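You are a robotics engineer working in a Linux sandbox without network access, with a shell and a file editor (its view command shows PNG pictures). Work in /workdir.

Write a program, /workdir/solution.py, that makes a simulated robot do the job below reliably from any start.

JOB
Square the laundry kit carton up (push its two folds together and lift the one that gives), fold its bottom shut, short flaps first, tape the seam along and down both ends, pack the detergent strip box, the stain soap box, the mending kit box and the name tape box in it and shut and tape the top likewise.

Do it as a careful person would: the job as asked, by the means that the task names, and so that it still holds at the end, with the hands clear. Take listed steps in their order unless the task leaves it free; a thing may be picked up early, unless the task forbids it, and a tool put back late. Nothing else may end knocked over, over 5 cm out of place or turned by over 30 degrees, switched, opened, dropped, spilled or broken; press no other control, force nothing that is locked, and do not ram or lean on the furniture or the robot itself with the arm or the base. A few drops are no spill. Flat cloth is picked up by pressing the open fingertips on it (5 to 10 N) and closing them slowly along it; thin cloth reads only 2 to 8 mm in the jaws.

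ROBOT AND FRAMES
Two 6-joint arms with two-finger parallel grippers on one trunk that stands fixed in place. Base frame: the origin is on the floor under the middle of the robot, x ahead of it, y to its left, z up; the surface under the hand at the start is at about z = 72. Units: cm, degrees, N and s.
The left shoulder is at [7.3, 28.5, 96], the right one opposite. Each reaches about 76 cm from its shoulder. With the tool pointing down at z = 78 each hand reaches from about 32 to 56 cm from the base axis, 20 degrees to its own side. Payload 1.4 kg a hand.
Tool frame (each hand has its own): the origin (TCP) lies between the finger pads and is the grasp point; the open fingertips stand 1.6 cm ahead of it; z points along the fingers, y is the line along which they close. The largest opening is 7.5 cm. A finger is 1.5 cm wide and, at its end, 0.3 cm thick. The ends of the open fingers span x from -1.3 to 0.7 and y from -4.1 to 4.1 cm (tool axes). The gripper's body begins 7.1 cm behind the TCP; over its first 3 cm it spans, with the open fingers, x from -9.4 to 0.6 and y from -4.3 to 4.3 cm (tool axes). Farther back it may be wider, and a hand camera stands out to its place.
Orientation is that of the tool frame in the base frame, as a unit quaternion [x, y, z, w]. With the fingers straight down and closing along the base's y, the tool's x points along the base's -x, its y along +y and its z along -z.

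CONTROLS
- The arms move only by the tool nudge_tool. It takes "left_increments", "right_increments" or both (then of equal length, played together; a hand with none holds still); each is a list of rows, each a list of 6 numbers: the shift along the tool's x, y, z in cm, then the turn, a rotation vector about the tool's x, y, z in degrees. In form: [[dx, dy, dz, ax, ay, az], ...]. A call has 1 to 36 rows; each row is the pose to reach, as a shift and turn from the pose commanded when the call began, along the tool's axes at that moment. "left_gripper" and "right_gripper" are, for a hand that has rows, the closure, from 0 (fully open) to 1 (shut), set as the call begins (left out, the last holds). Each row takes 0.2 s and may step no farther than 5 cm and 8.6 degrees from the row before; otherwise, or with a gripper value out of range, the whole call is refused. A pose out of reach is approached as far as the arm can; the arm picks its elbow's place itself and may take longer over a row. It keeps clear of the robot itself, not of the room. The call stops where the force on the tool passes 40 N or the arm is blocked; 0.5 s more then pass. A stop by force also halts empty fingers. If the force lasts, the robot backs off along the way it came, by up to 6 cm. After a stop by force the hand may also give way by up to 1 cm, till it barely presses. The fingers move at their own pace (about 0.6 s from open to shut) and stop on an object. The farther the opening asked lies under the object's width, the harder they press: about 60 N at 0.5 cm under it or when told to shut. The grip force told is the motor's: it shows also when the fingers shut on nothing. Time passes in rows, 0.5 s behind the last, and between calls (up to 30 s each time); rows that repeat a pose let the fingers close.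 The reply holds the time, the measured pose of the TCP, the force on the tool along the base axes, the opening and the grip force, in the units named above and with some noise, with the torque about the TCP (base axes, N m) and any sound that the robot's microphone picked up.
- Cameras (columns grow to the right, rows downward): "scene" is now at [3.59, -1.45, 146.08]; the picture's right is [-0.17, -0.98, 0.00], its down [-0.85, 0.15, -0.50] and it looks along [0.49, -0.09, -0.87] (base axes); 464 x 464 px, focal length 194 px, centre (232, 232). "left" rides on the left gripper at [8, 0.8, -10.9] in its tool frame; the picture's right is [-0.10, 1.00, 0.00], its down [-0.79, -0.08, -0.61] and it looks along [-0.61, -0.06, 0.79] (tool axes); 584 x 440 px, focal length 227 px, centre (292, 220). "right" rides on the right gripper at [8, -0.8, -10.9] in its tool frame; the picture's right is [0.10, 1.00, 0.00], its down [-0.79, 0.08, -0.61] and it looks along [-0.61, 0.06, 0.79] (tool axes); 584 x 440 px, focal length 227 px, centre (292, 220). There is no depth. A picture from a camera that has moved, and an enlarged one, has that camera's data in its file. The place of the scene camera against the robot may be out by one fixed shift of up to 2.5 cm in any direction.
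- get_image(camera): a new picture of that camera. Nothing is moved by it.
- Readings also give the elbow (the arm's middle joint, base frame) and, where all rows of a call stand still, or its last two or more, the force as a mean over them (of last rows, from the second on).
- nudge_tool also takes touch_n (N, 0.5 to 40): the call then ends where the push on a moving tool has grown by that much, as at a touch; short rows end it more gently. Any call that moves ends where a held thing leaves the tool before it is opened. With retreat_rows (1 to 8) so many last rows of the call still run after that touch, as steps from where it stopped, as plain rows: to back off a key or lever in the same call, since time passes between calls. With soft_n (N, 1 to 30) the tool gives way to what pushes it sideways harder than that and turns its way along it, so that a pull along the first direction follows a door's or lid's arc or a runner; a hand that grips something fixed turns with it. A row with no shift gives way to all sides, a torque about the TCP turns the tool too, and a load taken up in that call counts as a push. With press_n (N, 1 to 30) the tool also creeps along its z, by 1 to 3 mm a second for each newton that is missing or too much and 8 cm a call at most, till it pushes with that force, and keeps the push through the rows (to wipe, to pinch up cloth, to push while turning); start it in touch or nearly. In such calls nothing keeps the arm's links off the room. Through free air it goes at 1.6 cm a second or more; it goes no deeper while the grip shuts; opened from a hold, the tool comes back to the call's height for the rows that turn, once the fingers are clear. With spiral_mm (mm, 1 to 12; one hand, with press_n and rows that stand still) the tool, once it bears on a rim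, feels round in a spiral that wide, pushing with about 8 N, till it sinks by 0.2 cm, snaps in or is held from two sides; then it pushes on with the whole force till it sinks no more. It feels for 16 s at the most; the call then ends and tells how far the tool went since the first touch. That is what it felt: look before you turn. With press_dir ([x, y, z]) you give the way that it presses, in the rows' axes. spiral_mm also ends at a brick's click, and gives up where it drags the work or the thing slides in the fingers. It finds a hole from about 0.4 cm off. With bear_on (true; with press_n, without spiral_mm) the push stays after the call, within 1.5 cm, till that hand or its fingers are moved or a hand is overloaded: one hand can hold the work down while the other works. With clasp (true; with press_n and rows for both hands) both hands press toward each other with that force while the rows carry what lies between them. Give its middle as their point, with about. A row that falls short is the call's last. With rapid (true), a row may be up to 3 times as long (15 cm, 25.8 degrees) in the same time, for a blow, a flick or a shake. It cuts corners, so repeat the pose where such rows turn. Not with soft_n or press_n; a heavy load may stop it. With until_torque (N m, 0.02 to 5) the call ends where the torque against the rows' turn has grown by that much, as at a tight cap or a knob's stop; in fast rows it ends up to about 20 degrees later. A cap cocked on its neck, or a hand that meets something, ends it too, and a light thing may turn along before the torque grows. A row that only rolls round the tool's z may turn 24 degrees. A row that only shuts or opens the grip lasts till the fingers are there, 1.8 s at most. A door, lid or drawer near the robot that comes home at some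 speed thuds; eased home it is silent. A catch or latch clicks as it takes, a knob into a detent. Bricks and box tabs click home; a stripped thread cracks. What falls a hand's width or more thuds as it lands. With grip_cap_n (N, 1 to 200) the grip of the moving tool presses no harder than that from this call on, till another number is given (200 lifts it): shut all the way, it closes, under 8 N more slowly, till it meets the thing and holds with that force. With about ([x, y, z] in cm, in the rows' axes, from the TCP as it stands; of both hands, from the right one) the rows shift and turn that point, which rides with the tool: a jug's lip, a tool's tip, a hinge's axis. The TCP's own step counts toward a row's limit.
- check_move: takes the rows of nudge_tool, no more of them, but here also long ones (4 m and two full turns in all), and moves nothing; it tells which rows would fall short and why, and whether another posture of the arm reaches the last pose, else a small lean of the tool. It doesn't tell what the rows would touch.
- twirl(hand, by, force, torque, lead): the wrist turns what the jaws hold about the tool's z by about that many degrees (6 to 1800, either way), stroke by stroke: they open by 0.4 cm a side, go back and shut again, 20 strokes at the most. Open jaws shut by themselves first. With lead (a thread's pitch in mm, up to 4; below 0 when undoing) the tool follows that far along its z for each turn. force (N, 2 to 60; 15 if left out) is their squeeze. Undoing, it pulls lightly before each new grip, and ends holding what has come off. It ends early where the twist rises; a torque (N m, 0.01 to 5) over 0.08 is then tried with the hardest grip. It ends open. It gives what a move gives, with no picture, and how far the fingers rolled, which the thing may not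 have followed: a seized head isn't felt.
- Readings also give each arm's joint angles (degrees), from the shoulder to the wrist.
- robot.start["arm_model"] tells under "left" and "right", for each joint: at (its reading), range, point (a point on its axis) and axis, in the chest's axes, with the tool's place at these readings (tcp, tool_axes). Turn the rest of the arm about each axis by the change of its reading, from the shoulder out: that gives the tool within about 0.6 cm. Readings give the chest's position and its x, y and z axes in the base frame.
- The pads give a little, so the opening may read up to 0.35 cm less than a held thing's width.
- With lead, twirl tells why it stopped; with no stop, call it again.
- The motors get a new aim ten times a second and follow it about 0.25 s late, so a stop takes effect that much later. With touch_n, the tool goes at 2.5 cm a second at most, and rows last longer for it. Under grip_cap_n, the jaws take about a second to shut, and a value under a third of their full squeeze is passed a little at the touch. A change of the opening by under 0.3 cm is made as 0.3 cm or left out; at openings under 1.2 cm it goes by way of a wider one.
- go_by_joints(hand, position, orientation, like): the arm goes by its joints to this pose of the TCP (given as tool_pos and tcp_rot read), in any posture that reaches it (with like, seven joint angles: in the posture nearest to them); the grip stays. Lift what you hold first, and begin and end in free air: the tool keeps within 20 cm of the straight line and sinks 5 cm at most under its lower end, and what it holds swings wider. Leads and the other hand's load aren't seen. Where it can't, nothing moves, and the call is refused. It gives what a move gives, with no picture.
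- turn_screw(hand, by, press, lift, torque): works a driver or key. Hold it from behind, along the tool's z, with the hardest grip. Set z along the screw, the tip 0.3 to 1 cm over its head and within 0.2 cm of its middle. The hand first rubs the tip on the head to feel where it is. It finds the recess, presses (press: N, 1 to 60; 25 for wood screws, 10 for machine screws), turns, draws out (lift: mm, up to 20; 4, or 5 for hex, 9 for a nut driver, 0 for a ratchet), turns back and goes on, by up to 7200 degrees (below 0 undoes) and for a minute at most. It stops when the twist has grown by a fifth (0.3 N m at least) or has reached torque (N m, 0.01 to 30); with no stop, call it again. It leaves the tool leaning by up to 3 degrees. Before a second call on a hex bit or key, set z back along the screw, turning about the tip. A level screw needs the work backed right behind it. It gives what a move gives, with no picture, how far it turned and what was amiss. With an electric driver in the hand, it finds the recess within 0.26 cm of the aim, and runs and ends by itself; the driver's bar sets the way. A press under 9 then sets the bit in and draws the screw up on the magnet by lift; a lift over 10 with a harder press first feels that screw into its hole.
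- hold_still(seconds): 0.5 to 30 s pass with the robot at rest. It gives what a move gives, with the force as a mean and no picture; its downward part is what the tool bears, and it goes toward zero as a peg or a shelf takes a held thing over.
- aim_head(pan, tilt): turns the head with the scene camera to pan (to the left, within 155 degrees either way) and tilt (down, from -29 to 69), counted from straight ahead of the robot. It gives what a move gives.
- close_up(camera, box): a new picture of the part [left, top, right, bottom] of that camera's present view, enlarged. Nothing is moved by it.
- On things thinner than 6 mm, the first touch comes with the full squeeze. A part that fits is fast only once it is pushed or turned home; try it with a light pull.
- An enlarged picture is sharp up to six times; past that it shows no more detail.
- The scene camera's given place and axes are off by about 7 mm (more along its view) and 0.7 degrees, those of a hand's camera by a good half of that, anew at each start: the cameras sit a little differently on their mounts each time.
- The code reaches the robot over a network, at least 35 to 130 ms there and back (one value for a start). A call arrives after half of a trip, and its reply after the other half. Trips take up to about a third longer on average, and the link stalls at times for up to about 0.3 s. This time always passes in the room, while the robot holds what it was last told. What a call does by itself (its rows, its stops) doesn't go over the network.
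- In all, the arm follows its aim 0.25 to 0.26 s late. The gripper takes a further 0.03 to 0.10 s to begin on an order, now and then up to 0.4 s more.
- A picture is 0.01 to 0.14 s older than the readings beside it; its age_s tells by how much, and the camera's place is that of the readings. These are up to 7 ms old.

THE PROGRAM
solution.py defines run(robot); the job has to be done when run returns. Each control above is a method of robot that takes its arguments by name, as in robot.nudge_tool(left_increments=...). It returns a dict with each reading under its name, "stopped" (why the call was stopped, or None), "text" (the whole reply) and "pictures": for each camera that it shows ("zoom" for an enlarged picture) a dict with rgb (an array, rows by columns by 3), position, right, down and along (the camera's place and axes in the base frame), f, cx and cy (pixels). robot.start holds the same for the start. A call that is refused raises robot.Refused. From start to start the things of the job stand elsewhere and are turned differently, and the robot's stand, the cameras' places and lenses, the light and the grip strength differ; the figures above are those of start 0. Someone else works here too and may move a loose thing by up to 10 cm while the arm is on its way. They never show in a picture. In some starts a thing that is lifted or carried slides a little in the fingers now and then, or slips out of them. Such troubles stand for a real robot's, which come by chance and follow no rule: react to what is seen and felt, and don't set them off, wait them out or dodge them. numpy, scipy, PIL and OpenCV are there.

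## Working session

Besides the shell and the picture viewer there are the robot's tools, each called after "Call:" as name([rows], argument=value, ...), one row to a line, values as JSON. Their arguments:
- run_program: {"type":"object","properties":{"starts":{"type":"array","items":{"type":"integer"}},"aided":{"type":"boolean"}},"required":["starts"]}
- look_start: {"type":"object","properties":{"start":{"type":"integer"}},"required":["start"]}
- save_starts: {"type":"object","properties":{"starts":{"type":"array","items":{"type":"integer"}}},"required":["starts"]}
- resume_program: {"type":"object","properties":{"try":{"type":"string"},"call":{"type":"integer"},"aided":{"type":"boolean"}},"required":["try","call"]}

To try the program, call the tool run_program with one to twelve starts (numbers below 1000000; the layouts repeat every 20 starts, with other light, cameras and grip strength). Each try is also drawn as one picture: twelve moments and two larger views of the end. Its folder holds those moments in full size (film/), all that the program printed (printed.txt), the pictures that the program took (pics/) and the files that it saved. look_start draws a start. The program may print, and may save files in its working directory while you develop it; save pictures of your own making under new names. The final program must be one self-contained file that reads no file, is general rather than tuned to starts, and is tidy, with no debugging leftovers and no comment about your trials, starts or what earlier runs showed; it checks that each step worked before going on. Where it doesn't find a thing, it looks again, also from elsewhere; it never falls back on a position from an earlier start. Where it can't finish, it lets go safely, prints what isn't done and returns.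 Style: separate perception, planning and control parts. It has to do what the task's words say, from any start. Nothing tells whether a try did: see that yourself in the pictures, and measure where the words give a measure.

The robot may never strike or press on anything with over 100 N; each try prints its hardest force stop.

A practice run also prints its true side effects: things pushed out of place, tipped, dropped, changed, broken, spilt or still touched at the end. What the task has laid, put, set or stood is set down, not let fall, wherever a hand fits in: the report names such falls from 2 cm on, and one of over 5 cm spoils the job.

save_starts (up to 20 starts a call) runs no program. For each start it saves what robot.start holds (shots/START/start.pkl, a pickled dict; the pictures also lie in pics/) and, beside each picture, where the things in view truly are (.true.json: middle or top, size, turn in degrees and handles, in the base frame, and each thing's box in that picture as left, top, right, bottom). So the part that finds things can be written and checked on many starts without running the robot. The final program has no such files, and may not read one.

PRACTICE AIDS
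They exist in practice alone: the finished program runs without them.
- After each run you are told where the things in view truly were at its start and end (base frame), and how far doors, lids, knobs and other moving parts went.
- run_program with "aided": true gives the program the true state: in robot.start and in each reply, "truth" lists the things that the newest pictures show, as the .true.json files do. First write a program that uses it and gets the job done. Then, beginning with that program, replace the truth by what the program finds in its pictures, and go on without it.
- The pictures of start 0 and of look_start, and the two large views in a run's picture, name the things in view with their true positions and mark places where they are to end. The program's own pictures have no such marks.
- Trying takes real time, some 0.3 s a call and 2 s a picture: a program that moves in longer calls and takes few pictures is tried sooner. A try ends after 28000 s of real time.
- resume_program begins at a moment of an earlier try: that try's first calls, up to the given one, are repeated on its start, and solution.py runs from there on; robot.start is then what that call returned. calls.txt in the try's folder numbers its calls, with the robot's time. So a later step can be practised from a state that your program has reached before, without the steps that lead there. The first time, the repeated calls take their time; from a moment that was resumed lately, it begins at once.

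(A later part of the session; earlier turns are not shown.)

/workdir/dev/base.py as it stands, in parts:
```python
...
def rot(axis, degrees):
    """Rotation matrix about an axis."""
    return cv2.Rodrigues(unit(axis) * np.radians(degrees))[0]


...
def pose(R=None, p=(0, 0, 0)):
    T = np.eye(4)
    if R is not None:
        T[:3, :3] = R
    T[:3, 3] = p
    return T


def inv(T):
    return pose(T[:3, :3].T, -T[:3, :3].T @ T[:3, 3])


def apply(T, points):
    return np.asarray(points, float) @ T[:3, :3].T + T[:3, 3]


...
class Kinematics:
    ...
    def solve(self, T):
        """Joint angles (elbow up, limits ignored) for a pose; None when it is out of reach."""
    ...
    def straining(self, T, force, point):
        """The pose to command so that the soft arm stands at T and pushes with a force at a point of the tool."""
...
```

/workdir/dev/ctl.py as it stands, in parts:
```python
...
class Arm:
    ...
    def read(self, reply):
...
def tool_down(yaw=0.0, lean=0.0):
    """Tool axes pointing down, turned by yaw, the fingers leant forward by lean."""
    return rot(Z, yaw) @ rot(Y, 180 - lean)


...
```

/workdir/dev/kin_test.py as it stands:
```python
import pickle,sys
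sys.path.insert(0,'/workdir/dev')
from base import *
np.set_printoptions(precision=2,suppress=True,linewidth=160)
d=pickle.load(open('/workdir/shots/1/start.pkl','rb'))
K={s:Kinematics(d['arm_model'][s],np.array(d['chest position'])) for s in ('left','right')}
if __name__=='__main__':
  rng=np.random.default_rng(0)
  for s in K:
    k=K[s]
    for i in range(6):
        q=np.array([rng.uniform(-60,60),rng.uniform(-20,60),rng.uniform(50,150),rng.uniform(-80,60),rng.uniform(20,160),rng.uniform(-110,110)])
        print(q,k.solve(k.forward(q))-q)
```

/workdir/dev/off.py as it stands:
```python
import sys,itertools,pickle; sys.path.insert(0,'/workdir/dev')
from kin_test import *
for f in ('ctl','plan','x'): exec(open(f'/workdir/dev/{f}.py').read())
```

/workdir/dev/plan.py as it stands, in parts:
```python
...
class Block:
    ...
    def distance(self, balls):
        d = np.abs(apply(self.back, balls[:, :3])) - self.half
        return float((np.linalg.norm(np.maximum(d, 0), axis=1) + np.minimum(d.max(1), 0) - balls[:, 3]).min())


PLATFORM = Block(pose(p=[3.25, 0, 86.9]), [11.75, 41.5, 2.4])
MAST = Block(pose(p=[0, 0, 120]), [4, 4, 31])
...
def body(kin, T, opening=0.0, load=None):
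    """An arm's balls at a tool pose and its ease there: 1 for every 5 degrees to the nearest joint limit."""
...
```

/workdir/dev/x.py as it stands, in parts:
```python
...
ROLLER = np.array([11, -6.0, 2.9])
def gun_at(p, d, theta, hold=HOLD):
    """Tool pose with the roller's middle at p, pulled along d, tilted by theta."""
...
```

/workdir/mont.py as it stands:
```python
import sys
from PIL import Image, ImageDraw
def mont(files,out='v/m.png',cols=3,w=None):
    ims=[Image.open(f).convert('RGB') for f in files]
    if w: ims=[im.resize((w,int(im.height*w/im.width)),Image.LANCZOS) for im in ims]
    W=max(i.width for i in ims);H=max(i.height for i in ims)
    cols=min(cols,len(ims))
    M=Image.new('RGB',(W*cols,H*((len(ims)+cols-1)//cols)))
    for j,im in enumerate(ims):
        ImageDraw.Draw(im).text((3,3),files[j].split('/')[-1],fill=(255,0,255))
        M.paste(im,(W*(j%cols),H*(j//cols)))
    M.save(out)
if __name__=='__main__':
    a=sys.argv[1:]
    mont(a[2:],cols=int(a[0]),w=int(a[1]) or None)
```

Call:
resume_program(try="053_start18", call=75, aided=true)

```text
start 18: the program ran to its end; ended at 282 s after 18 calls; force stops 0; side effects: lk carton back bottom is still touched; lk carton front bottom is still touched; lk gun is still touched; picture: runs/054_start18/film.png
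truly, at the start (base frame, cm): laundry kit carton middle [39.0, 2.3, 73.1], turned -91.0 degrees; detergent strip box middle [47.8, 25.2, 74.3], turned 122.0 degrees; laundry kit carton inside top [34.5, 2.4, 80.7], turned -91.0 degrees; stain soap box middle [35.4, 24.9, 74.4], turned 117.0 degrees; mending kit box middle [35.3, 35.8, 74.0], turned 173.0 degrees; name tape box middle [27.8, 27.0, 74.1], turned -94.0 degrees; laundry kit carton left bottom flap middle [30.5, 5.9, 73.7], turned to 0.0 degrees (shut 90.0, open 0.0); laundry kit carton front bottom flap middle [30.1, 2.4, 73.1], turned to 0.0 degrees (shut 90.0, open 0.0); laundry kit carton left wall middle [39.0, 5.8, 73.7], turned to 2.0 degrees (shut 90.0, open 0.0); laundry kit carton back bottom flap middle [29.9, -12.6, 74.0], turned to 0.0 degrees (shut 90.0, open 0.0); black work board middle [39.8, -6.2, 72.4], turned -91.0 degrees; laundry kit carton back wall middle [38.7, -12.7, 74.0], turned to 178.0 degrees (shut 90.0, open 0.0); laundry kit carton left top flap middle [47.5, 5.7, 73.7], turned to 0.0 degrees (shut 90.0, open 0.0); laundry kit carton front top flap middle [47.8, 2.2, 73.1], turned to 0.0 degrees (shut 90.0, open 0.0); laundry kit carton back top flap middle [47.6, -12.8, 74.0], turned to 0.0 degrees (shut 90.0, open 0.0)
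truly, at the end (base frame, cm): laundry kit carton middle [42.5, -6.9, 85.5], turned 11.0 degrees; detergent strip box middle [47.8, 25.2, 74.3], turned 122.0 degrees; laundry kit carton inside top [41.0, 0.6, 90.0], turned 11.0 degrees; stain soap box middle [35.3, 25.0, 74.4], turned 117.0 degrees; mending kit box middle [35.3, 35.8, 74.0], turned 173.0 degrees; name tape box middle [27.8, 27.0, 74.1], turned -94.0 degrees; laundry kit carton right bottom flap middle [48.5, 2.3, 89.6], turned to 99.2 degrees (shut 90.0, open 0.0); laundry kit carton back bottom flap middle [40.9, 4.5, 90.6], turned to 90.6 degrees (shut 90.0, open 0.0); laundry kit carton front bottom flap middle [41.7, -3.2, 90.6], turned to 90.4 degrees (shut 90.0, open 0.0); red tape gun middle [29.5, -0.4, 104.5], turned 22.0 degrees; laundry kit carton back wall middle [40.1, 8.3, 85.5], turned to 92.6 degrees (shut 90.0, open 0.0); laundry kit carton left bottom flap middle [34.1, -0.9, 90.0], turned to 93.4 degrees (shut 90.0, open 0.0); laundry kit carton back top flap middle [40.1, 8.2, 76.7], turned to 1.2 degrees (shut 90.0, open 0.0); laundry kit carton front top flap middle [42.5, -6.9, 76.7], turned to 0.4 degrees (shut 90.0, open 0.0); laundry kit carton left wall middle [30.3, -1.5, 85.5], turned to 87.4 degrees (shut 90.0, open 0.0); black work board middle [39.8, -6.2, 72.4], turned -91.0 degrees
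truly, parts that move: laundry kit carton left bottom flap turns from 90 (shut) to 0 (open) degrees: 0 at the start, 0 to 98.2 on the way, 93.4 at the end; laundry kit carton front bottom flap turns from 90 (shut) to 0 (open) degrees: 0 at the start, 0 to 90.4 on the way, 90.4 at the end; laundry kit carton left wall turns from 90 (shut) to 0 (open) degrees: 2 at the start, 2 to 87.4 on the way, 87.4 at the end; laundry kit carton back bottom flap turns from 90 (shut) to 0 (open) degrees: 0 at the start, 0 to 90.6 on the way, 90.6 at the end; laundry kit carton back wall turns from 90 (shut) to 0 (open) degrees: 178 at the start, 92.6 to 178 on the way, 92.6 at the end; laundry kit carton left top flap turns from 90 (shut) to 0 (open) degrees: 0 at the start, 0 to 1.4 on the way, 1.4 at the end; laundry kit carton front top flap turns from 90 (shut) to 0 (open) degrees: 0 at the start, -0.5 to 6.6 on the way, 0.4 at the end; laundry kit carton back top flap turns from 90 (shut) to 0 (open) degrees: 0 at the start, -4.8 to 2.4 on the way, 1.2 at the end
-0.  ] Bb=90 Bt=-3 Fb=90 Ft=5 Lb=93 Lw=87 Rb=99 Rw=87 FL [ 0.4 -1.2 17.1] FR [1.3 0.8 3.5]
    {'name': 'red tape gun', 'centre': [25.7, -2.6, 105.5], 'yaw': 16.0, 'tilt': 94, 'foot_top_z': [90.1, 120.9]}
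!! limit right [ 41.18 -47.09 156.21   3.28  53.02 117.17]
#82 t=269.9 R p=[18.9, -3.3, 107.4] e=[0.0, 0.0, 0.0] r=[0.0, 0.0, 0.0] F=[1.7, 0.5, 2.5] w=2.19 | right hand out of reach, approached as far as the arm can: row 5 (row 5: joint 6 at its end (1 is at the shoulder); short by 0.7 cm and 1.0 degrees) | heard: rip | stops so far: 1, the hardest at 40 N
>> round n=82 roller [-11.48  -0.5   -0.23] C[41.4  0.2 85.5] ex[ 0. -0. -1.] ey[-0.98 -0.18 -0.  ] Bb=90 Bt=-2 Fb=90 Ft=4 Lb=93 Lw=87 Rb=99 FL [-0.1  0.8 18.4] FR [1.7 0.5 2.5]
    {'name': 'red tape gun', 'centre': [23.8, -3.1, 105.3], 'yaw': 13.0, 'tilt': 92, 'foot_top_z': [90.2, 120.4]}
>> down n=84 roller [-10.07   0.3   -1.01] C[41.3  0.5 85.5] ex[ 0. -0. -1.] ey[-0.98 -0.18 -0.  ] Bb=90 Fb=90 Ft=2 Lb=93 Lw=87 Rb=99 FL [ 0.3 -0.6 17. ] FR [-1.1  0.   4.6]
    {'name': 'red tape gun', 'centre': [21.3, -3.1, 102.9], 'yaw': 13.0, 'tilt': 96, 'foot_top_z': [90.2, 115.5]}
== MARK down 85
>> cut52 n=86 roller [-8.54  0.58 -1.05] C[41.3  0.5 85.5] ex[ 0. -0. -1.] ey[-0.98 -0.18 -0.  ] Bb=91 Fb=90 Ft=2 Lb=93 Lw=87 Rb=99 FL [-0.3 -0.5 17.3] FR [-1.4 -0.7  5.5]
    {'name': 'red tape gun', 'centre': [24.4, -2.1, 104.1], 'yaw': 15.0, 'tilt': 95, 'foot_top_z': [90.1, 118.1]}
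['heard']
!! limit right [ 31.08 -23.97 147.09  -1.6   40.88 116.67]
>> cut64 n=88 roller [-7.23  0.96 -1.04] C[41.3  0.6 85.5] ex[ 0. -0. -1.] ey[-0.98 -0.18 -0.  ] Bb=91 Fb=90 Lb=93 Lw=87 Rb=99 FL [-1.1 -0.2 17.1] FR [-1.9  0.   7.7]
    {'name': 'red tape gun', 'centre': [27.6, -1.3, 105.1], 'yaw': 18.0, 'tilt': 94, 'foot_top_z': [90.1, 120.2]}
[]
!! limit right [ 28.72 -16.67 140.36   4.41  37.04 117.24]
>> cut72 n=90 roller [-6.12  1.76 -1.19] C[41.3  0.7 85.5] ex[ 0. -0. -1.] ey[-0.98 -0.18 -0.  ] Bb=91 Fb=90 Lb=93 Lw=87 Rb=99 FL [ 0.   0.2 17.2] FR [-1.9 -0.7 12.8]
    {'name': 'red tape gun', 'centre': [29.5, -0.5, 105.4], 'yaw': 21.0, 'tilt': 95, 'foot_top_z': [90.1, 120.8]}
[]
!! limit right [ 28.72 -16.18 141.23   3.03  37.04 117.24]
>> cut72 n=92 roller [-5.52  2.06 -2.28] C[41.3  0.7 85.5] ex[ 0. -0. -1.] ey[-0.98 -0.18 -0.  ] Bb=91 Fb=90 Lb=93 Lw=87 Rb=99 FL [-0.9  0.  17.2] FR [-2.9 -0.9 12.4]
    {'name': 'red tape gun', 'centre': [29.5, -0.4, 104.5], 'yaw': 22.0, 'tilt': 96, 'foot_top_z': [90.1, 119.0]}
[]
== MARK cut 93
```

```bash
cd /workdir; r=$(ls -d runs/* | tail -1); python3 mont.py 4 360 $r/a?.png
```

```text
(no output)
```

View /workdir/v/m.png

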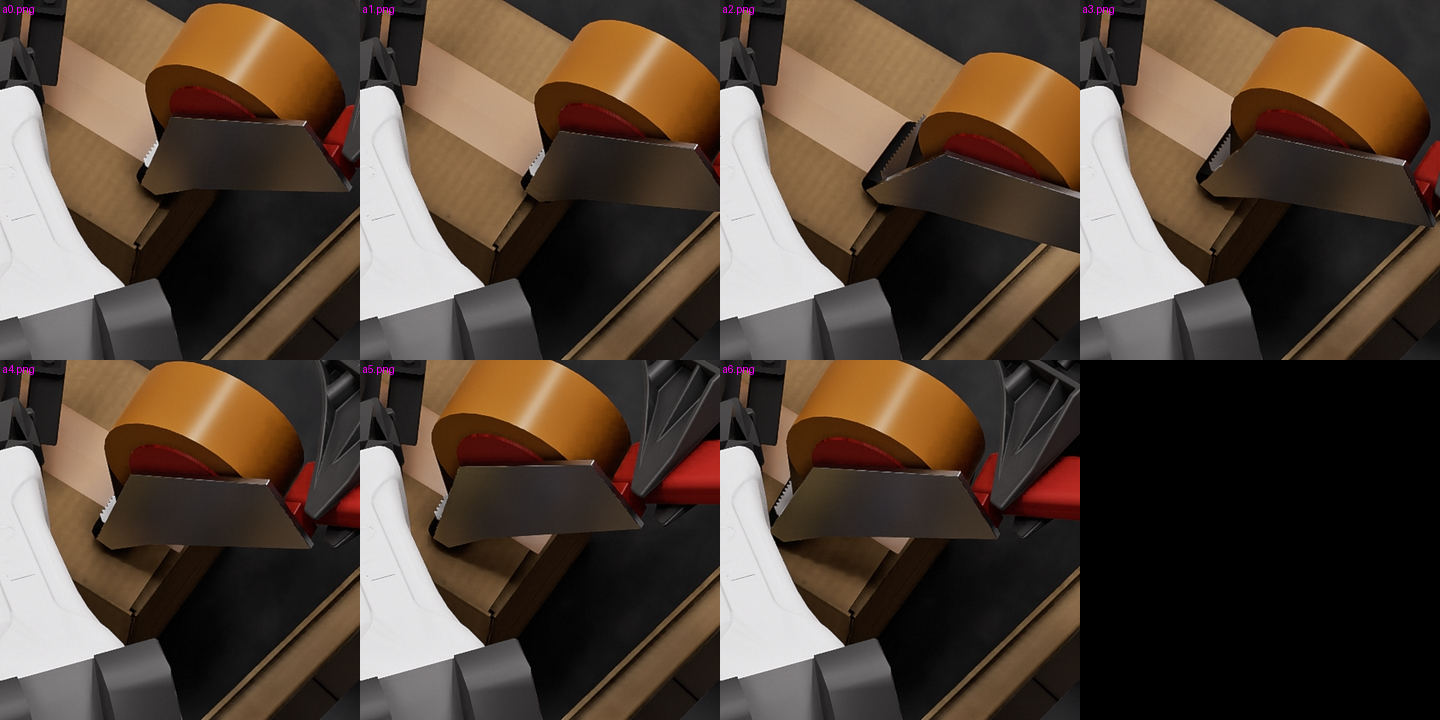

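```bash
cd /workdir; cat > dev/s_tape.py <<'E'
exec(open('/workdir/dev/off.py').read())
k=K['right']
PATH=((15,-5.5,80,0,0),(12.6,-5.5,80,-4,0),(14,1.5,76,0,0),(3,1.25,62,-2,-8),(-11,1.25,45,-2,-8),(-14.5,-1,42,0,0),(-12.6,-7,40,4,-2),(-15,-7,65,4,-2))
def score(S,hold,v=False):
    d=-S[:3,0]; RT=apply(inv(hold),ROLLER); GT=apply(inv(hold),[-1,-1,2.9]); worst=99
    load=np.column_stack([apply(inv(hold),[[-18,-2.45,2.9],[-12,-2.45,2.9],[0,0,2.9]]),[2,2,6]])
    for top in (17.86,10.46):
        for a,z,th,fa,fz in PATH:
            T=gun_at(apply(S,[a,0,top+z]),d,th,hold)
            C=k.straining(k.straining(T,4.7*Z,GT),S[:3,:3]@[fa,0,fz],RT)
            q=k.solve(C)
            if q is None: return -99
            m=min(np.minimum(q-k.range[:,0],k.range[:,1]-q).min(),q[2]-25,(min(q[4],180-q[4])-12))
            b,_=body(k,T,2.2,load); m=min(m,(PLATFORM.distance(b)-1)*4,(MAST.distance(b)-1)*4)
            if v: print(top,a,z,th,q.round(0),round(m))
            worst=min(worst,m)
    return worst
if __name__=='__main__':
  for name,yaw,leans in (('normal',0,(0,15,30,45)),('rev',180,(-35,-20,0,15))):
    print(name)
    for c in ((35,0),(38,0),(41,0),(35,-10),(38,-10),(41,-10),(35,-18),(38,-18)):
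        row=[]
        for az in (-60,-45,-30,-15,0,15,30,45):
            S=pose(rot(Z,az),[*c,72.9])
            b=max((score(S,pose(tool_down(yaw,l),[-9,-2.45,2.3])),l) for l in leans)
            row.append(f'{az}:{b[0]:.0f}({b[1]})')
        print(c,' '.join(row))
E
python3 dev/s_tape.py
```

```text
normal
(35, 0) -60:-56(15) -45:-50(15) -30:-43(15) -15:-35(15) 0:-24(30) 15:-16(30) 30:-99(45) 45:-99(45)
(38, 0) -60:-55(15) -45:-49(15) -30:-43(15) -15:-34(15) 0:-19(30) 15:-27(15) 30:-99(45) 45:-99(45)
(41, 0) -60:-54(15) -45:-49(15) -30:-42(15) -15:-31(30) 0:-15(30) 15:-56(0) 30:-99(45) 45:-99(45)
(35, -10) -60:-51(15) -45:-44(15) -30:-37(15) -15:-37(30) 0:-57(30) 15:-30(15) 30:-99(45) 45:-99(45)
(38, -10) -60:-49(15) -45:-42(15) -30:-35(15) -15:-28(30) 0:-33(45) 15:-99(45) 30:-99(45) 45:-99(45)
(41, -10) -60:-49(15) -45:-42(15) -30:-33(15) -15:-23(30) 0:-17(30) 15:-99(45) 30:-99(45) 45:-99(45)
(35, -18) -60:-49(15) -45:-42(15) -30:-60(45) -15:-53(45) 0:-40(15) 15:-99(45) 30:-99(45) 45:-99(45)
(38, -18) -60:-45(15) -45:-39(15) -30:-42(30) -15:-51(30) 0:-33(15) 15:-99(45) 30:-99(45) 45:-99(45)
rev
(35, 0) -60:-13(0) -45:-18(15) -30:-23(15) -15:-26(0) 0:-23(-20) 15:-14(-20) 30:-99(15) 45:-99(15)
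(38, 0) -60:-6(0) -45:-14(-35) -30:-20(0) -15:-16(0) 0:-15(-20) 15:-84(0) 30:-99(15) 45:-99(15)
(41, 0) -60:-1(0) -45:-5(0) -30:-9(0) -15:-14(0) 0:-8(-20) 15:-50(0) 30:-99(15) 45:-99(15)
(35, -10) -60:-8(-35) -45:-24(-35) -30:-22(0) -15:-18(-20) 0:-17(-20) 15:-89(15) 30:-99(15) 45:-99(15)
(38, -10) -60:-2(0) -45:-14(0) -30:-16(0) -15:-13(-20) 0:-5(-35) 15:-99(15) 30:-99(15) 45:-99(15)
(41, -10) -60:2(0) -45:-5(0) -30:-16(0) -15:-9(-35) 0:-15(-20) 15:-99(15) 30:-99(15) 45:-99(15)
(35, -18) -60:-6(-35) -45:-19(0) -30:-17(-20) -15:-14(-20) 0:-32(-35) 15:-99(15) 30:-99(15) 45:-99(15)
(38, -18) -60:-2(0) -45:-14(0) -30:-13(-20) -15:-3(-35) 0:-62(-20) 15:-99(15) 30:-99(15) 45:-99(15)
```

```bash
cd /workdir; ls; wc -l dev/*.py; cat dev/base.py dev/ctl.py
```

```text
dev
mk.sh
mont.py
pics
runs
shots
solution.py
start0
v
  143 dev/base.py
  239 dev/ctl.py
   28 dev/e1.py
   27 dev/e10.py
   23 dev/e11.py
   16 dev/e12.py
   18 dev/e13.py
   14 dev/e14.py
   23 dev/e15.py
   19 dev/e16.py
    7 dev/e17.py
   16 dev/e18.py
   13 dev/e19.py
   39 dev/e2.py
   24 dev/e20.py
   28 dev/e21.py
   28 dev/e3.py
   12 dev/e4.py
   35 dev/e5.py
   32 dev/e6.py
   18 dev/e7.py
   35 dev/e8.py
   31 dev/e9.py
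  120 dev/fl.py
   13 dev/kin_test.py
    3 dev/off.py
   73 dev/plan.py
   22 dev/s_flip.py
    9 dev/s_p2.py
   30 dev/s_pinch.py
   27 dev/s_short.py
   18 dev/s_stiff.py
   27 dev/s_tape.py
   26 dev/sq.py
   28 dev/tools.py
   78 dev/x.py
 1342 total
import math
import re
import numpy as np
import cv2
from scipy.spatial.transform import Rotation, Slerp

X, Y, Z = np.eye(3)


def unit(v):
    v = np.asarray(v, float)
    return v / np.linalg.norm(v)


def rot(axis, degrees):
    """Rotation matrix about an axis."""
    return cv2.Rodrigues(unit(axis) * np.radians(degrees))[0]


def rotvec(R):
    """Rotation vector of a matrix, in degrees."""
    return Rotation.from_matrix(R).as_rotvec(degrees=True)


def pose(R=None, p=(0, 0, 0)):
    T = np.eye(4)
    if R is not None:
        T[:3, :3] = R
    T[:3, 3] = p
    return T


def inv(T):
    return pose(T[:3, :3].T, -T[:3, :3].T @ T[:3, 3])


def apply(T, points):
    return np.asarray(points, float) @ T[:3, :3].T + T[:3, 3]


def shifted(T, v):
    return pose(T[:3, :3], T[:3, 3] + np.asarray(v, float))


def turned(T, axis, degrees, about):
    R = rot(axis, degrees)
    about = np.asarray(about, float)
    return pose(R, about - R @ about) @ T


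def axes_zx(z, x):
    """Tool axes with the fingers along z and the camera side as near to x as can be."""
    z = unit(z)
    x = unit(np.asarray(x, float) - z * np.dot(x, z))
    return np.column_stack([x, np.cross(z, x), z])


def between(A, B, s):
    w = rotvec(A[:3, :3].T @ B[:3, :3])
    return pose(A[:3, :3] @ cv2.Rodrigues(np.radians(w * s))[0], A[:3, 3] * (1 - s) + B[:3, 3] * s)


def gap(A, B):
    """Distance (cm) and angle (degrees) between two poses."""
    return np.linalg.norm(A[:3, 3] - B[:3, 3]), np.linalg.norm(rotvec(A[:3, :3].T @ B[:3, :3]))


class Kinematics:
    """One arm's geometry in the base frame: yaw, three pitches, wrist yaw and roll."""
    USED = [0, 1, 3, 4, 5, 6]
    STRAIGHT = np.array([0.0, 0.0, 90.0, 0.0, 90.0, 0.0])
    STIFFNESS = np.array([3.5, 4.5, 4.5, 0.28, 0.27, 0.13])  # N m per degree

    def __init__(self, model, chest):
        self.at = np.array(model['at'])[self.USED]
        self.range = np.array(model['range'])[self.USED]
        self.points = np.array(model['point'])[self.USED] + chest
        self.axes = np.array([unit(model['axis'][i]) for i in self.USED])
        u, _, vt = np.linalg.svd(np.array(model['tool_axes']).T)
        self.home = pose(u @ vt, np.array(model['tcp']) + chest)
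        tool, p, a = self.chain(self.STRAIGHT)
        self.base, self.shoulder = p[0], p[1] - p[0] * [1, 1, 0]
        self.upper = np.linalg.norm(p[2] - p[1])
        self.fore = np.linalg.norm(p[3] - p[2])
        self.fore_rise = np.arctan2(p[3, 2] - p[2, 2], p[3, 0] - p[2, 0])
        self.wrist = p[4, 0] - p[3, 0]
        self.wrist_in_tool = apply(inv(tool), [p[4, 0], p[3, 1], p[3, 2]])
        self.signs = np.sign([a[0, 2], a[4, 2], a[5, 0]])

    def chain(self, q):
        R, t = np.eye(3), np.zeros(3)
        points, axes = np.empty((6, 3)), np.empty((6, 3))
        for i in range(6):
            points[i], axes[i] = R @ self.points[i] + t, R @ self.axes[i]
            step = cv2.Rodrigues(axes[i] * np.radians(q[i] - self.at[i]))[0]
            R, t = step @ R, step @ (t - points[i]) + points[i]
        return pose(R, t) @ self.home, points, axes

    def forward(self, q):
        return self.chain(q)[0]

    def solve(self, T):
        """Joint angles (elbow up, limits ignored) for a pose; None when it is out of reach."""
        w = T[:3, :3] @ self.wrist_in_tool + T[:3, 3]
        dx, dy = w[0] - self.base[0], w[1] - self.base[1]
        yaw, radius = math.atan2(dy, dx), math.hypot(dx, dy)
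        c, s = math.cos(yaw), math.sin(yaw)
        (xa, _, za), (xb, _, zb), (xc, _, zc) = np.array([[c, s, 0], [-s, c, 0], [0, 0, 1]]) @ T[:3, :3]
        pitch = math.atan2(-zc, za)
        side = math.asin(max(-1.0, min(1.0, zb)))
        cp, sp = math.cos(pitch), math.sin(pitch)
        ahead, up = xa * cp - xc * sp, xa * sp + xc * cp
        roll = math.atan2(xb * math.cos(side) - ahead * math.sin(side), -up)
        r = radius - self.wrist * cp - self.shoulder[0]
        h = w[2] + self.wrist * sp - self.shoulder[2]
        d = math.hypot(r, h)
        if not abs(self.upper - self.fore) < d < self.upper + self.fore:
            return None
        lift = math.atan2(h, r) + math.acos((self.upper ** 2 + d * d - self.fore ** 2) / (2 * self.upper * d))
        if lift < -math.pi / 2:
            lift += 2 * math.pi
        fore = math.atan2(h - self.upper * math.sin(lift), r - self.upper * math.cos(lift))
        shoulder = math.pi / 2 - lift
        elbow = self.fore_rise - fore - shoulder
        bend = (pitch - shoulder - elbow + math.pi) % (2 * math.pi) - math.pi
        a, b, c = self.signs
        return self.STRAIGHT + np.degrees([a * yaw, shoulder, elbow, bend, b * side, c * roll])

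    def straining(self, T, force, point):
        """The pose to command so that the soft arm stands at T and pushes with a force at a point of the tool."""
        q = self.solve(T)
        if q is None:
            return T
        tool, points, axes = self.chain(q)
        torques = np.cross(axes, apply(T, point) - points) @ np.asarray(force, float) / 100
        return self.forward(q + torques / self.STIFFNESS) @ inv(tool) @ T

    def margin(self, T):
        """Degrees left to the nearest joint limit at a pose."""
        q = self.solve(T)
        if q is None:
            return -180.0
        return float(np.minimum(q - self.range[:, 0], self.range[:, 1] - q).min())


class Camera:
    """A picture with its pinhole model."""

    def __init__(self, picture):
        self.rgb = np.ascontiguousarray(picture['rgb'], dtype=np.uint8)
        u, _, vt = np.linalg.svd(np.column_stack([picture['right'], picture['down'], picture['along']]))
        self.T = pose(u @ vt, picture['position'])
        self.f, self.centre = picture['f'], np.array([picture['cx'], picture['cy']]) - 0.5

    def project(self, points):
        p = apply(inv(self.T), points)
        return p[..., :2] / np.maximum(p[..., 2:], 1e-3) * self.f + self.centre

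    def rays(self, pixels):
        d = (np.asarray(pixels, float) - self.centre) / self.f
        return np.concatenate([d, np.ones(d.shape[:-1] + (1,))], -1) @ self.T[:3, :3].T

    def on_level(self, pixels, z):
        d = self.rays(pixels)
        return self.T[:3, 3] + d * ((z - self.T[2, 3]) / d[..., 2:])


class Arm:
    def __init__(self, side, start):
        self.side = side
        self.kin = Kinematics(start['arm_model'][side], np.array(start['chest position']))
        self.read(start)
        self.aim = self.pose.copy()

    def read(self, reply):
        s = self.side
        self.pose = pose(Rotation.from_quat(reply[s + '_tcp_rot']).as_matrix(), reply[s + '_tool_pos'])
        self.force = np.array(reply[s + '_wrist_force'], float)
        self.torque = np.array(reply[s + '_torque'], float)
        self.width = reply[s + '_width']
        self.q = np.array(reply[s + '_joint angles'])[Kinematics.USED]


class Rig:
    """The robot, commanded by absolute poses."""
    VERBOSE = True

    def __init__(self, robot):
        self.robot = robot
        self.left, self.right = Arm('left', robot.start), Arm('right', robot.start)
        self.arms = {'left': self.left, 'right': self.right}
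        self.reply = robot.start
        self.n = 0
        self.mem = {}
        self.saved = {}

    def resume(self, run, n):
        import pickle
        self.saved = pickle.load(open(f'/workdir/runs/{run}/state.pkl', 'rb'))
        self.n = n
        self.left.aim, self.right.aim, self.mem = pickle.loads(self.saved[n])

    def mark(self, tag=''):
        import pickle
        self.saved[self.n] = pickle.dumps((self.left.aim, self.right.aim, self.mem))
        pickle.dump(self.saved, open('state.pkl', 'wb'))
        print('== MARK', tag, self.n)

    def call(self, name, **kw):
        self.n += 1
        return getattr(self.robot, name)(**kw)

    def take(self, reply):
        self.reply = reply
        for arm in self.arms.values():
            arm.read(reply)

    def picture(self, camera, box=None):
        if box is None:
            r = self.call('get_image', camera=camera)
            c = Camera(r['pictures'][camera])
        else:
            r = self.call('close_up', camera=camera, box=[int(v) for v in box])
            c = Camera(r['pictures']['zoom'])
        c.truth = r.get('truth')
        c.n = self.n
        return c

    def move(self, left=None, right=None, speed=15.0, spin=35.0, grip=None, hold=0, **options):
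        """Run the hands through their waypoints together; returns why it stopped early, or None."""
        paths = {}
        for side, way in (('left', left), ('right', right)):
            if way is not None:
                paths[side] = [self.arms[side].aim] + (list(way) if isinstance(way, list) else [way])
        legs = max(len(p) for p in paths.values())
        rows = {side: [] for side in paths}
        for side, p in paths.items():
            p += [p[-1]] * (legs - len(p))
        for i in range(1, legs):
            gaps = [gap(p[i - 1], p[i]) for p in paths.values()]
            n = max(1, math.ceil(max(max(d / min(0.2 * speed, 4.8), a / min(0.2 * spin, 8.3)) for d, a in gaps) - 1e-6))
            for side, p in paths.items():
                rows[side] += [between(p[i - 1], p[i], (k + 1) / n) for k in range(n)]
        for side in rows:
            rows[side] += [rows[side][-1]] * hold
        for side in rows:
            worst = min(rows[side], key=self.arms[side].kin.margin)
            if self.arms[side].kin.margin(worst) < 2:
                print('!! limit', side, self.arms[side].kin.solve(worst))
        total = len(next(iter(rows.values())))
        size = math.ceil(total / math.ceil(total / 36))
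        for first in range(0, total, size):
            kw = dict(options)
            for side in rows:
                back = inv(self.arms[side].aim)
                steps = [back @ T for T in rows[side][first:first + size]]
                kw[side + '_increments'] = [[round(float(v), 3) for v in (*S[:3, 3], *rotvec(S[:3, :3]))] for S in steps]
                if grip and side in grip:
                    kw[side + '_gripper'] = float(grip[side])
            reply = self.call('nudge_tool', **kw)
            self.take(reply)
            short = [k for k in reply if 'out of reach' in k]
            for side in rows:
                arm = self.arms[side]
                chunk = rows[side][first:first + size]
                if any(side in k for k in short):
                    arm.aim = arm.pose.copy()
                elif reply['stopped']:
                    arm.aim = self.stop_aim(arm, [arm.aim] + chunk, reply['stopped'])
                else:
                    arm.aim = chunk[-1]
            if not options.get('press_n'):
                import pickle
                with open('log.pkl', 'ab') as f:
                    for side in rows:
                        a = self.arms[side]
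                        pickle.dump((side, a.aim, a.pose, a.q, a.force, a.torque, hold, bool(reply['stopped'])), f)
            if self.VERBOSE or short or (reply['stopped'] and 'touch_n' not in options):
                self.log(rows, reply)
            if reply['stopped'] or short:
                return reply['stopped'] or reply[short[0]]
        return None

    def servo(self, left=None, right=None, tries=3, within=0.3, limit=22.0, level=False, **options):
        """Bring the soft arms to poses by adding their present lag to the command; True when they got there."""
        goals = {s: T for s, T in (('left', left), ('right', right)) if T is not None}
        for _ in range(tries):
            aims = {}
            for side, T in goals.items():
                arm = self.arms[side]
                lag = arm.aim[:3, 3] - arm.pose[:3, 3]
                if level:
                    lag[2] = min(max(lag[2], -0.8), 1.2)
                aims[side] = pose(arm.aim[:3, :3] @ arm.pose[:3, :3].T @ T[:3, :3], T[:3, 3] + lag)
            if self.move(**aims, **options):
                return False
            misses = [apply(self.arms[s].pose, TIP) - apply(T, TIP) for s, T in goals.items()]
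            if max(np.linalg.norm(m[:2] if level else m) for m in misses) < within:
                return True
            if max(np.linalg.norm(self.arms[s].force) for s in goals) > limit:
                break
        return False

    @staticmethod
    def stop_aim(arm, rows, why):
        """Where the command lies after a stop: on the rows, as far along as the tool got."""
        if "on the row's line" not in why:
            return arm.pose.copy()
        last = min(int(re.search(r'row (\d+)', why).group(1)), len(rows) - 1)
        near = [between(rows[i], rows[i + 1], s) for i in range(max(0, last - 4), last) for s in np.linspace(0, 1, 21)]
        return min(near, key=lambda T: np.hypot(*np.multiply(gap(T, arm.pose), (1, 0.1))))

    def log(self, sides, reply):
        s = f"#{self.n} t={reply['t']}"
        for side in sides:
            a = self.arms[side]
            s += f" {side[0].upper()} p={a.pose[:3, 3].round(1).tolist()} e={(a.pose[:3, 3] - a.aim[:3, 3]).round(2).tolist()} r={rotvec(a.pose[:3, :3] @ a.aim[:3, :3].T).round(1).tolist()} F={a.force.tolist()} w={a.width}"
        known = ('stopped', 'text', 't', 'truth', 'pictures', 'chest position', 'chest axes', 'head pan, tilt')
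        for k, v in reply.items():
            if k not in known and not k.startswith(('left_', 'right_', 'stopped')) and 'joints allow' not in k:
                s += f' | {k}: {v}'
        if reply['stopped']:
            s += ' | STOP ' + str(reply['stopped']).replace("the force on the tool changed by as much as was asked; the commanded pose now lies on the row's line, as far along as the tool got", 'touch')
        print(s)

    def travel(self, left=None, right=None, **options):
        """Go to poses along straight lines in joint space."""
        goals = {s: T for s, T in (('left', left), ('right', right)) if T is not None}
        ends = {s: (self.arms[s].kin.solve(self.arms[s].aim), self.arms[s].kin.solve(T)) for s, T in goals.items()}
        n = max(2, int(max(np.abs(b - a).max() for a, b in ends.values()) / 6) + 1)
        ways = {s: [self.arms[s].kin.forward(a + (b - a) * k / n) for k in range(1, n)] + [goals[s]] for s, (a, b) in ends.items()}
        options.setdefault('speed', 24)
        options.setdefault('spin', 42)
        return self.move(**ways, **options)

    def shot(self, name, camera='scene', at=None, size=25):
        """Debug picture."""
        if at is None:
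            c = self.picture(camera)
        else:
            if not hasattr(self, 'scene0'):
                self.scene0 = self.picture('scene')
            c0 = self.scene0
            u = c0.project(at)
            h = c0.f * size / 2 / np.linalg.norm(np.array(at) - c0.T[:3, 3])
            u = np.clip(u, h, 464 - h) if h < 232 else np.array([232, 232])
            h = min(h, 232)
            c = self.picture('scene', [u[0] - h, u[1] - h, u[0] + h, u[1] + h])
        import pickle
        from PIL import Image
        Image.fromarray(c.rgb).save(name + '.png')
        pickle.dump(dict(T=c.T, f=c.f, centre=c.centre, truth=c.truth, left=self.left.pose, right=self.right.pose, n=self.n), open(name + '.pkl', 'wb'))
        return c


def tool_down(yaw=0.0, lean=0.0):
    """Tool axes pointing down, turned by yaw, the fingers leant forward by lean."""
    return rot(Z, yaw) @ rot(Y, 180 - lean)


TIP = np.array([-0.3, 0, 1.6])


def tip_at(R, p, tip=TIP):
    return pose(R, np.asarray(p, float) - R @ tip)


def things(g):
    return {t['name'].replace('laundry kit carton', 'c'): t for t in g.reply.get('truth', [])}


def state(g, tag=''):
    T = things(g)
    s = '>> ' + tag
    for n, t in sorted(T.items()):
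        if n == 'c':
            s += f" C{t['centre']} yaw{t['yaw']} tilt{t['tilt']}"
        elif 'now' in t:
            w = n.split()
            if n == 'c left wall' or (w[-1] == 'flap' and abs(t['now']) > 0.5):
                s += f" {w[1][0].upper()}{w[2][0]}={t['now']:.0f}"
    print(s)
```

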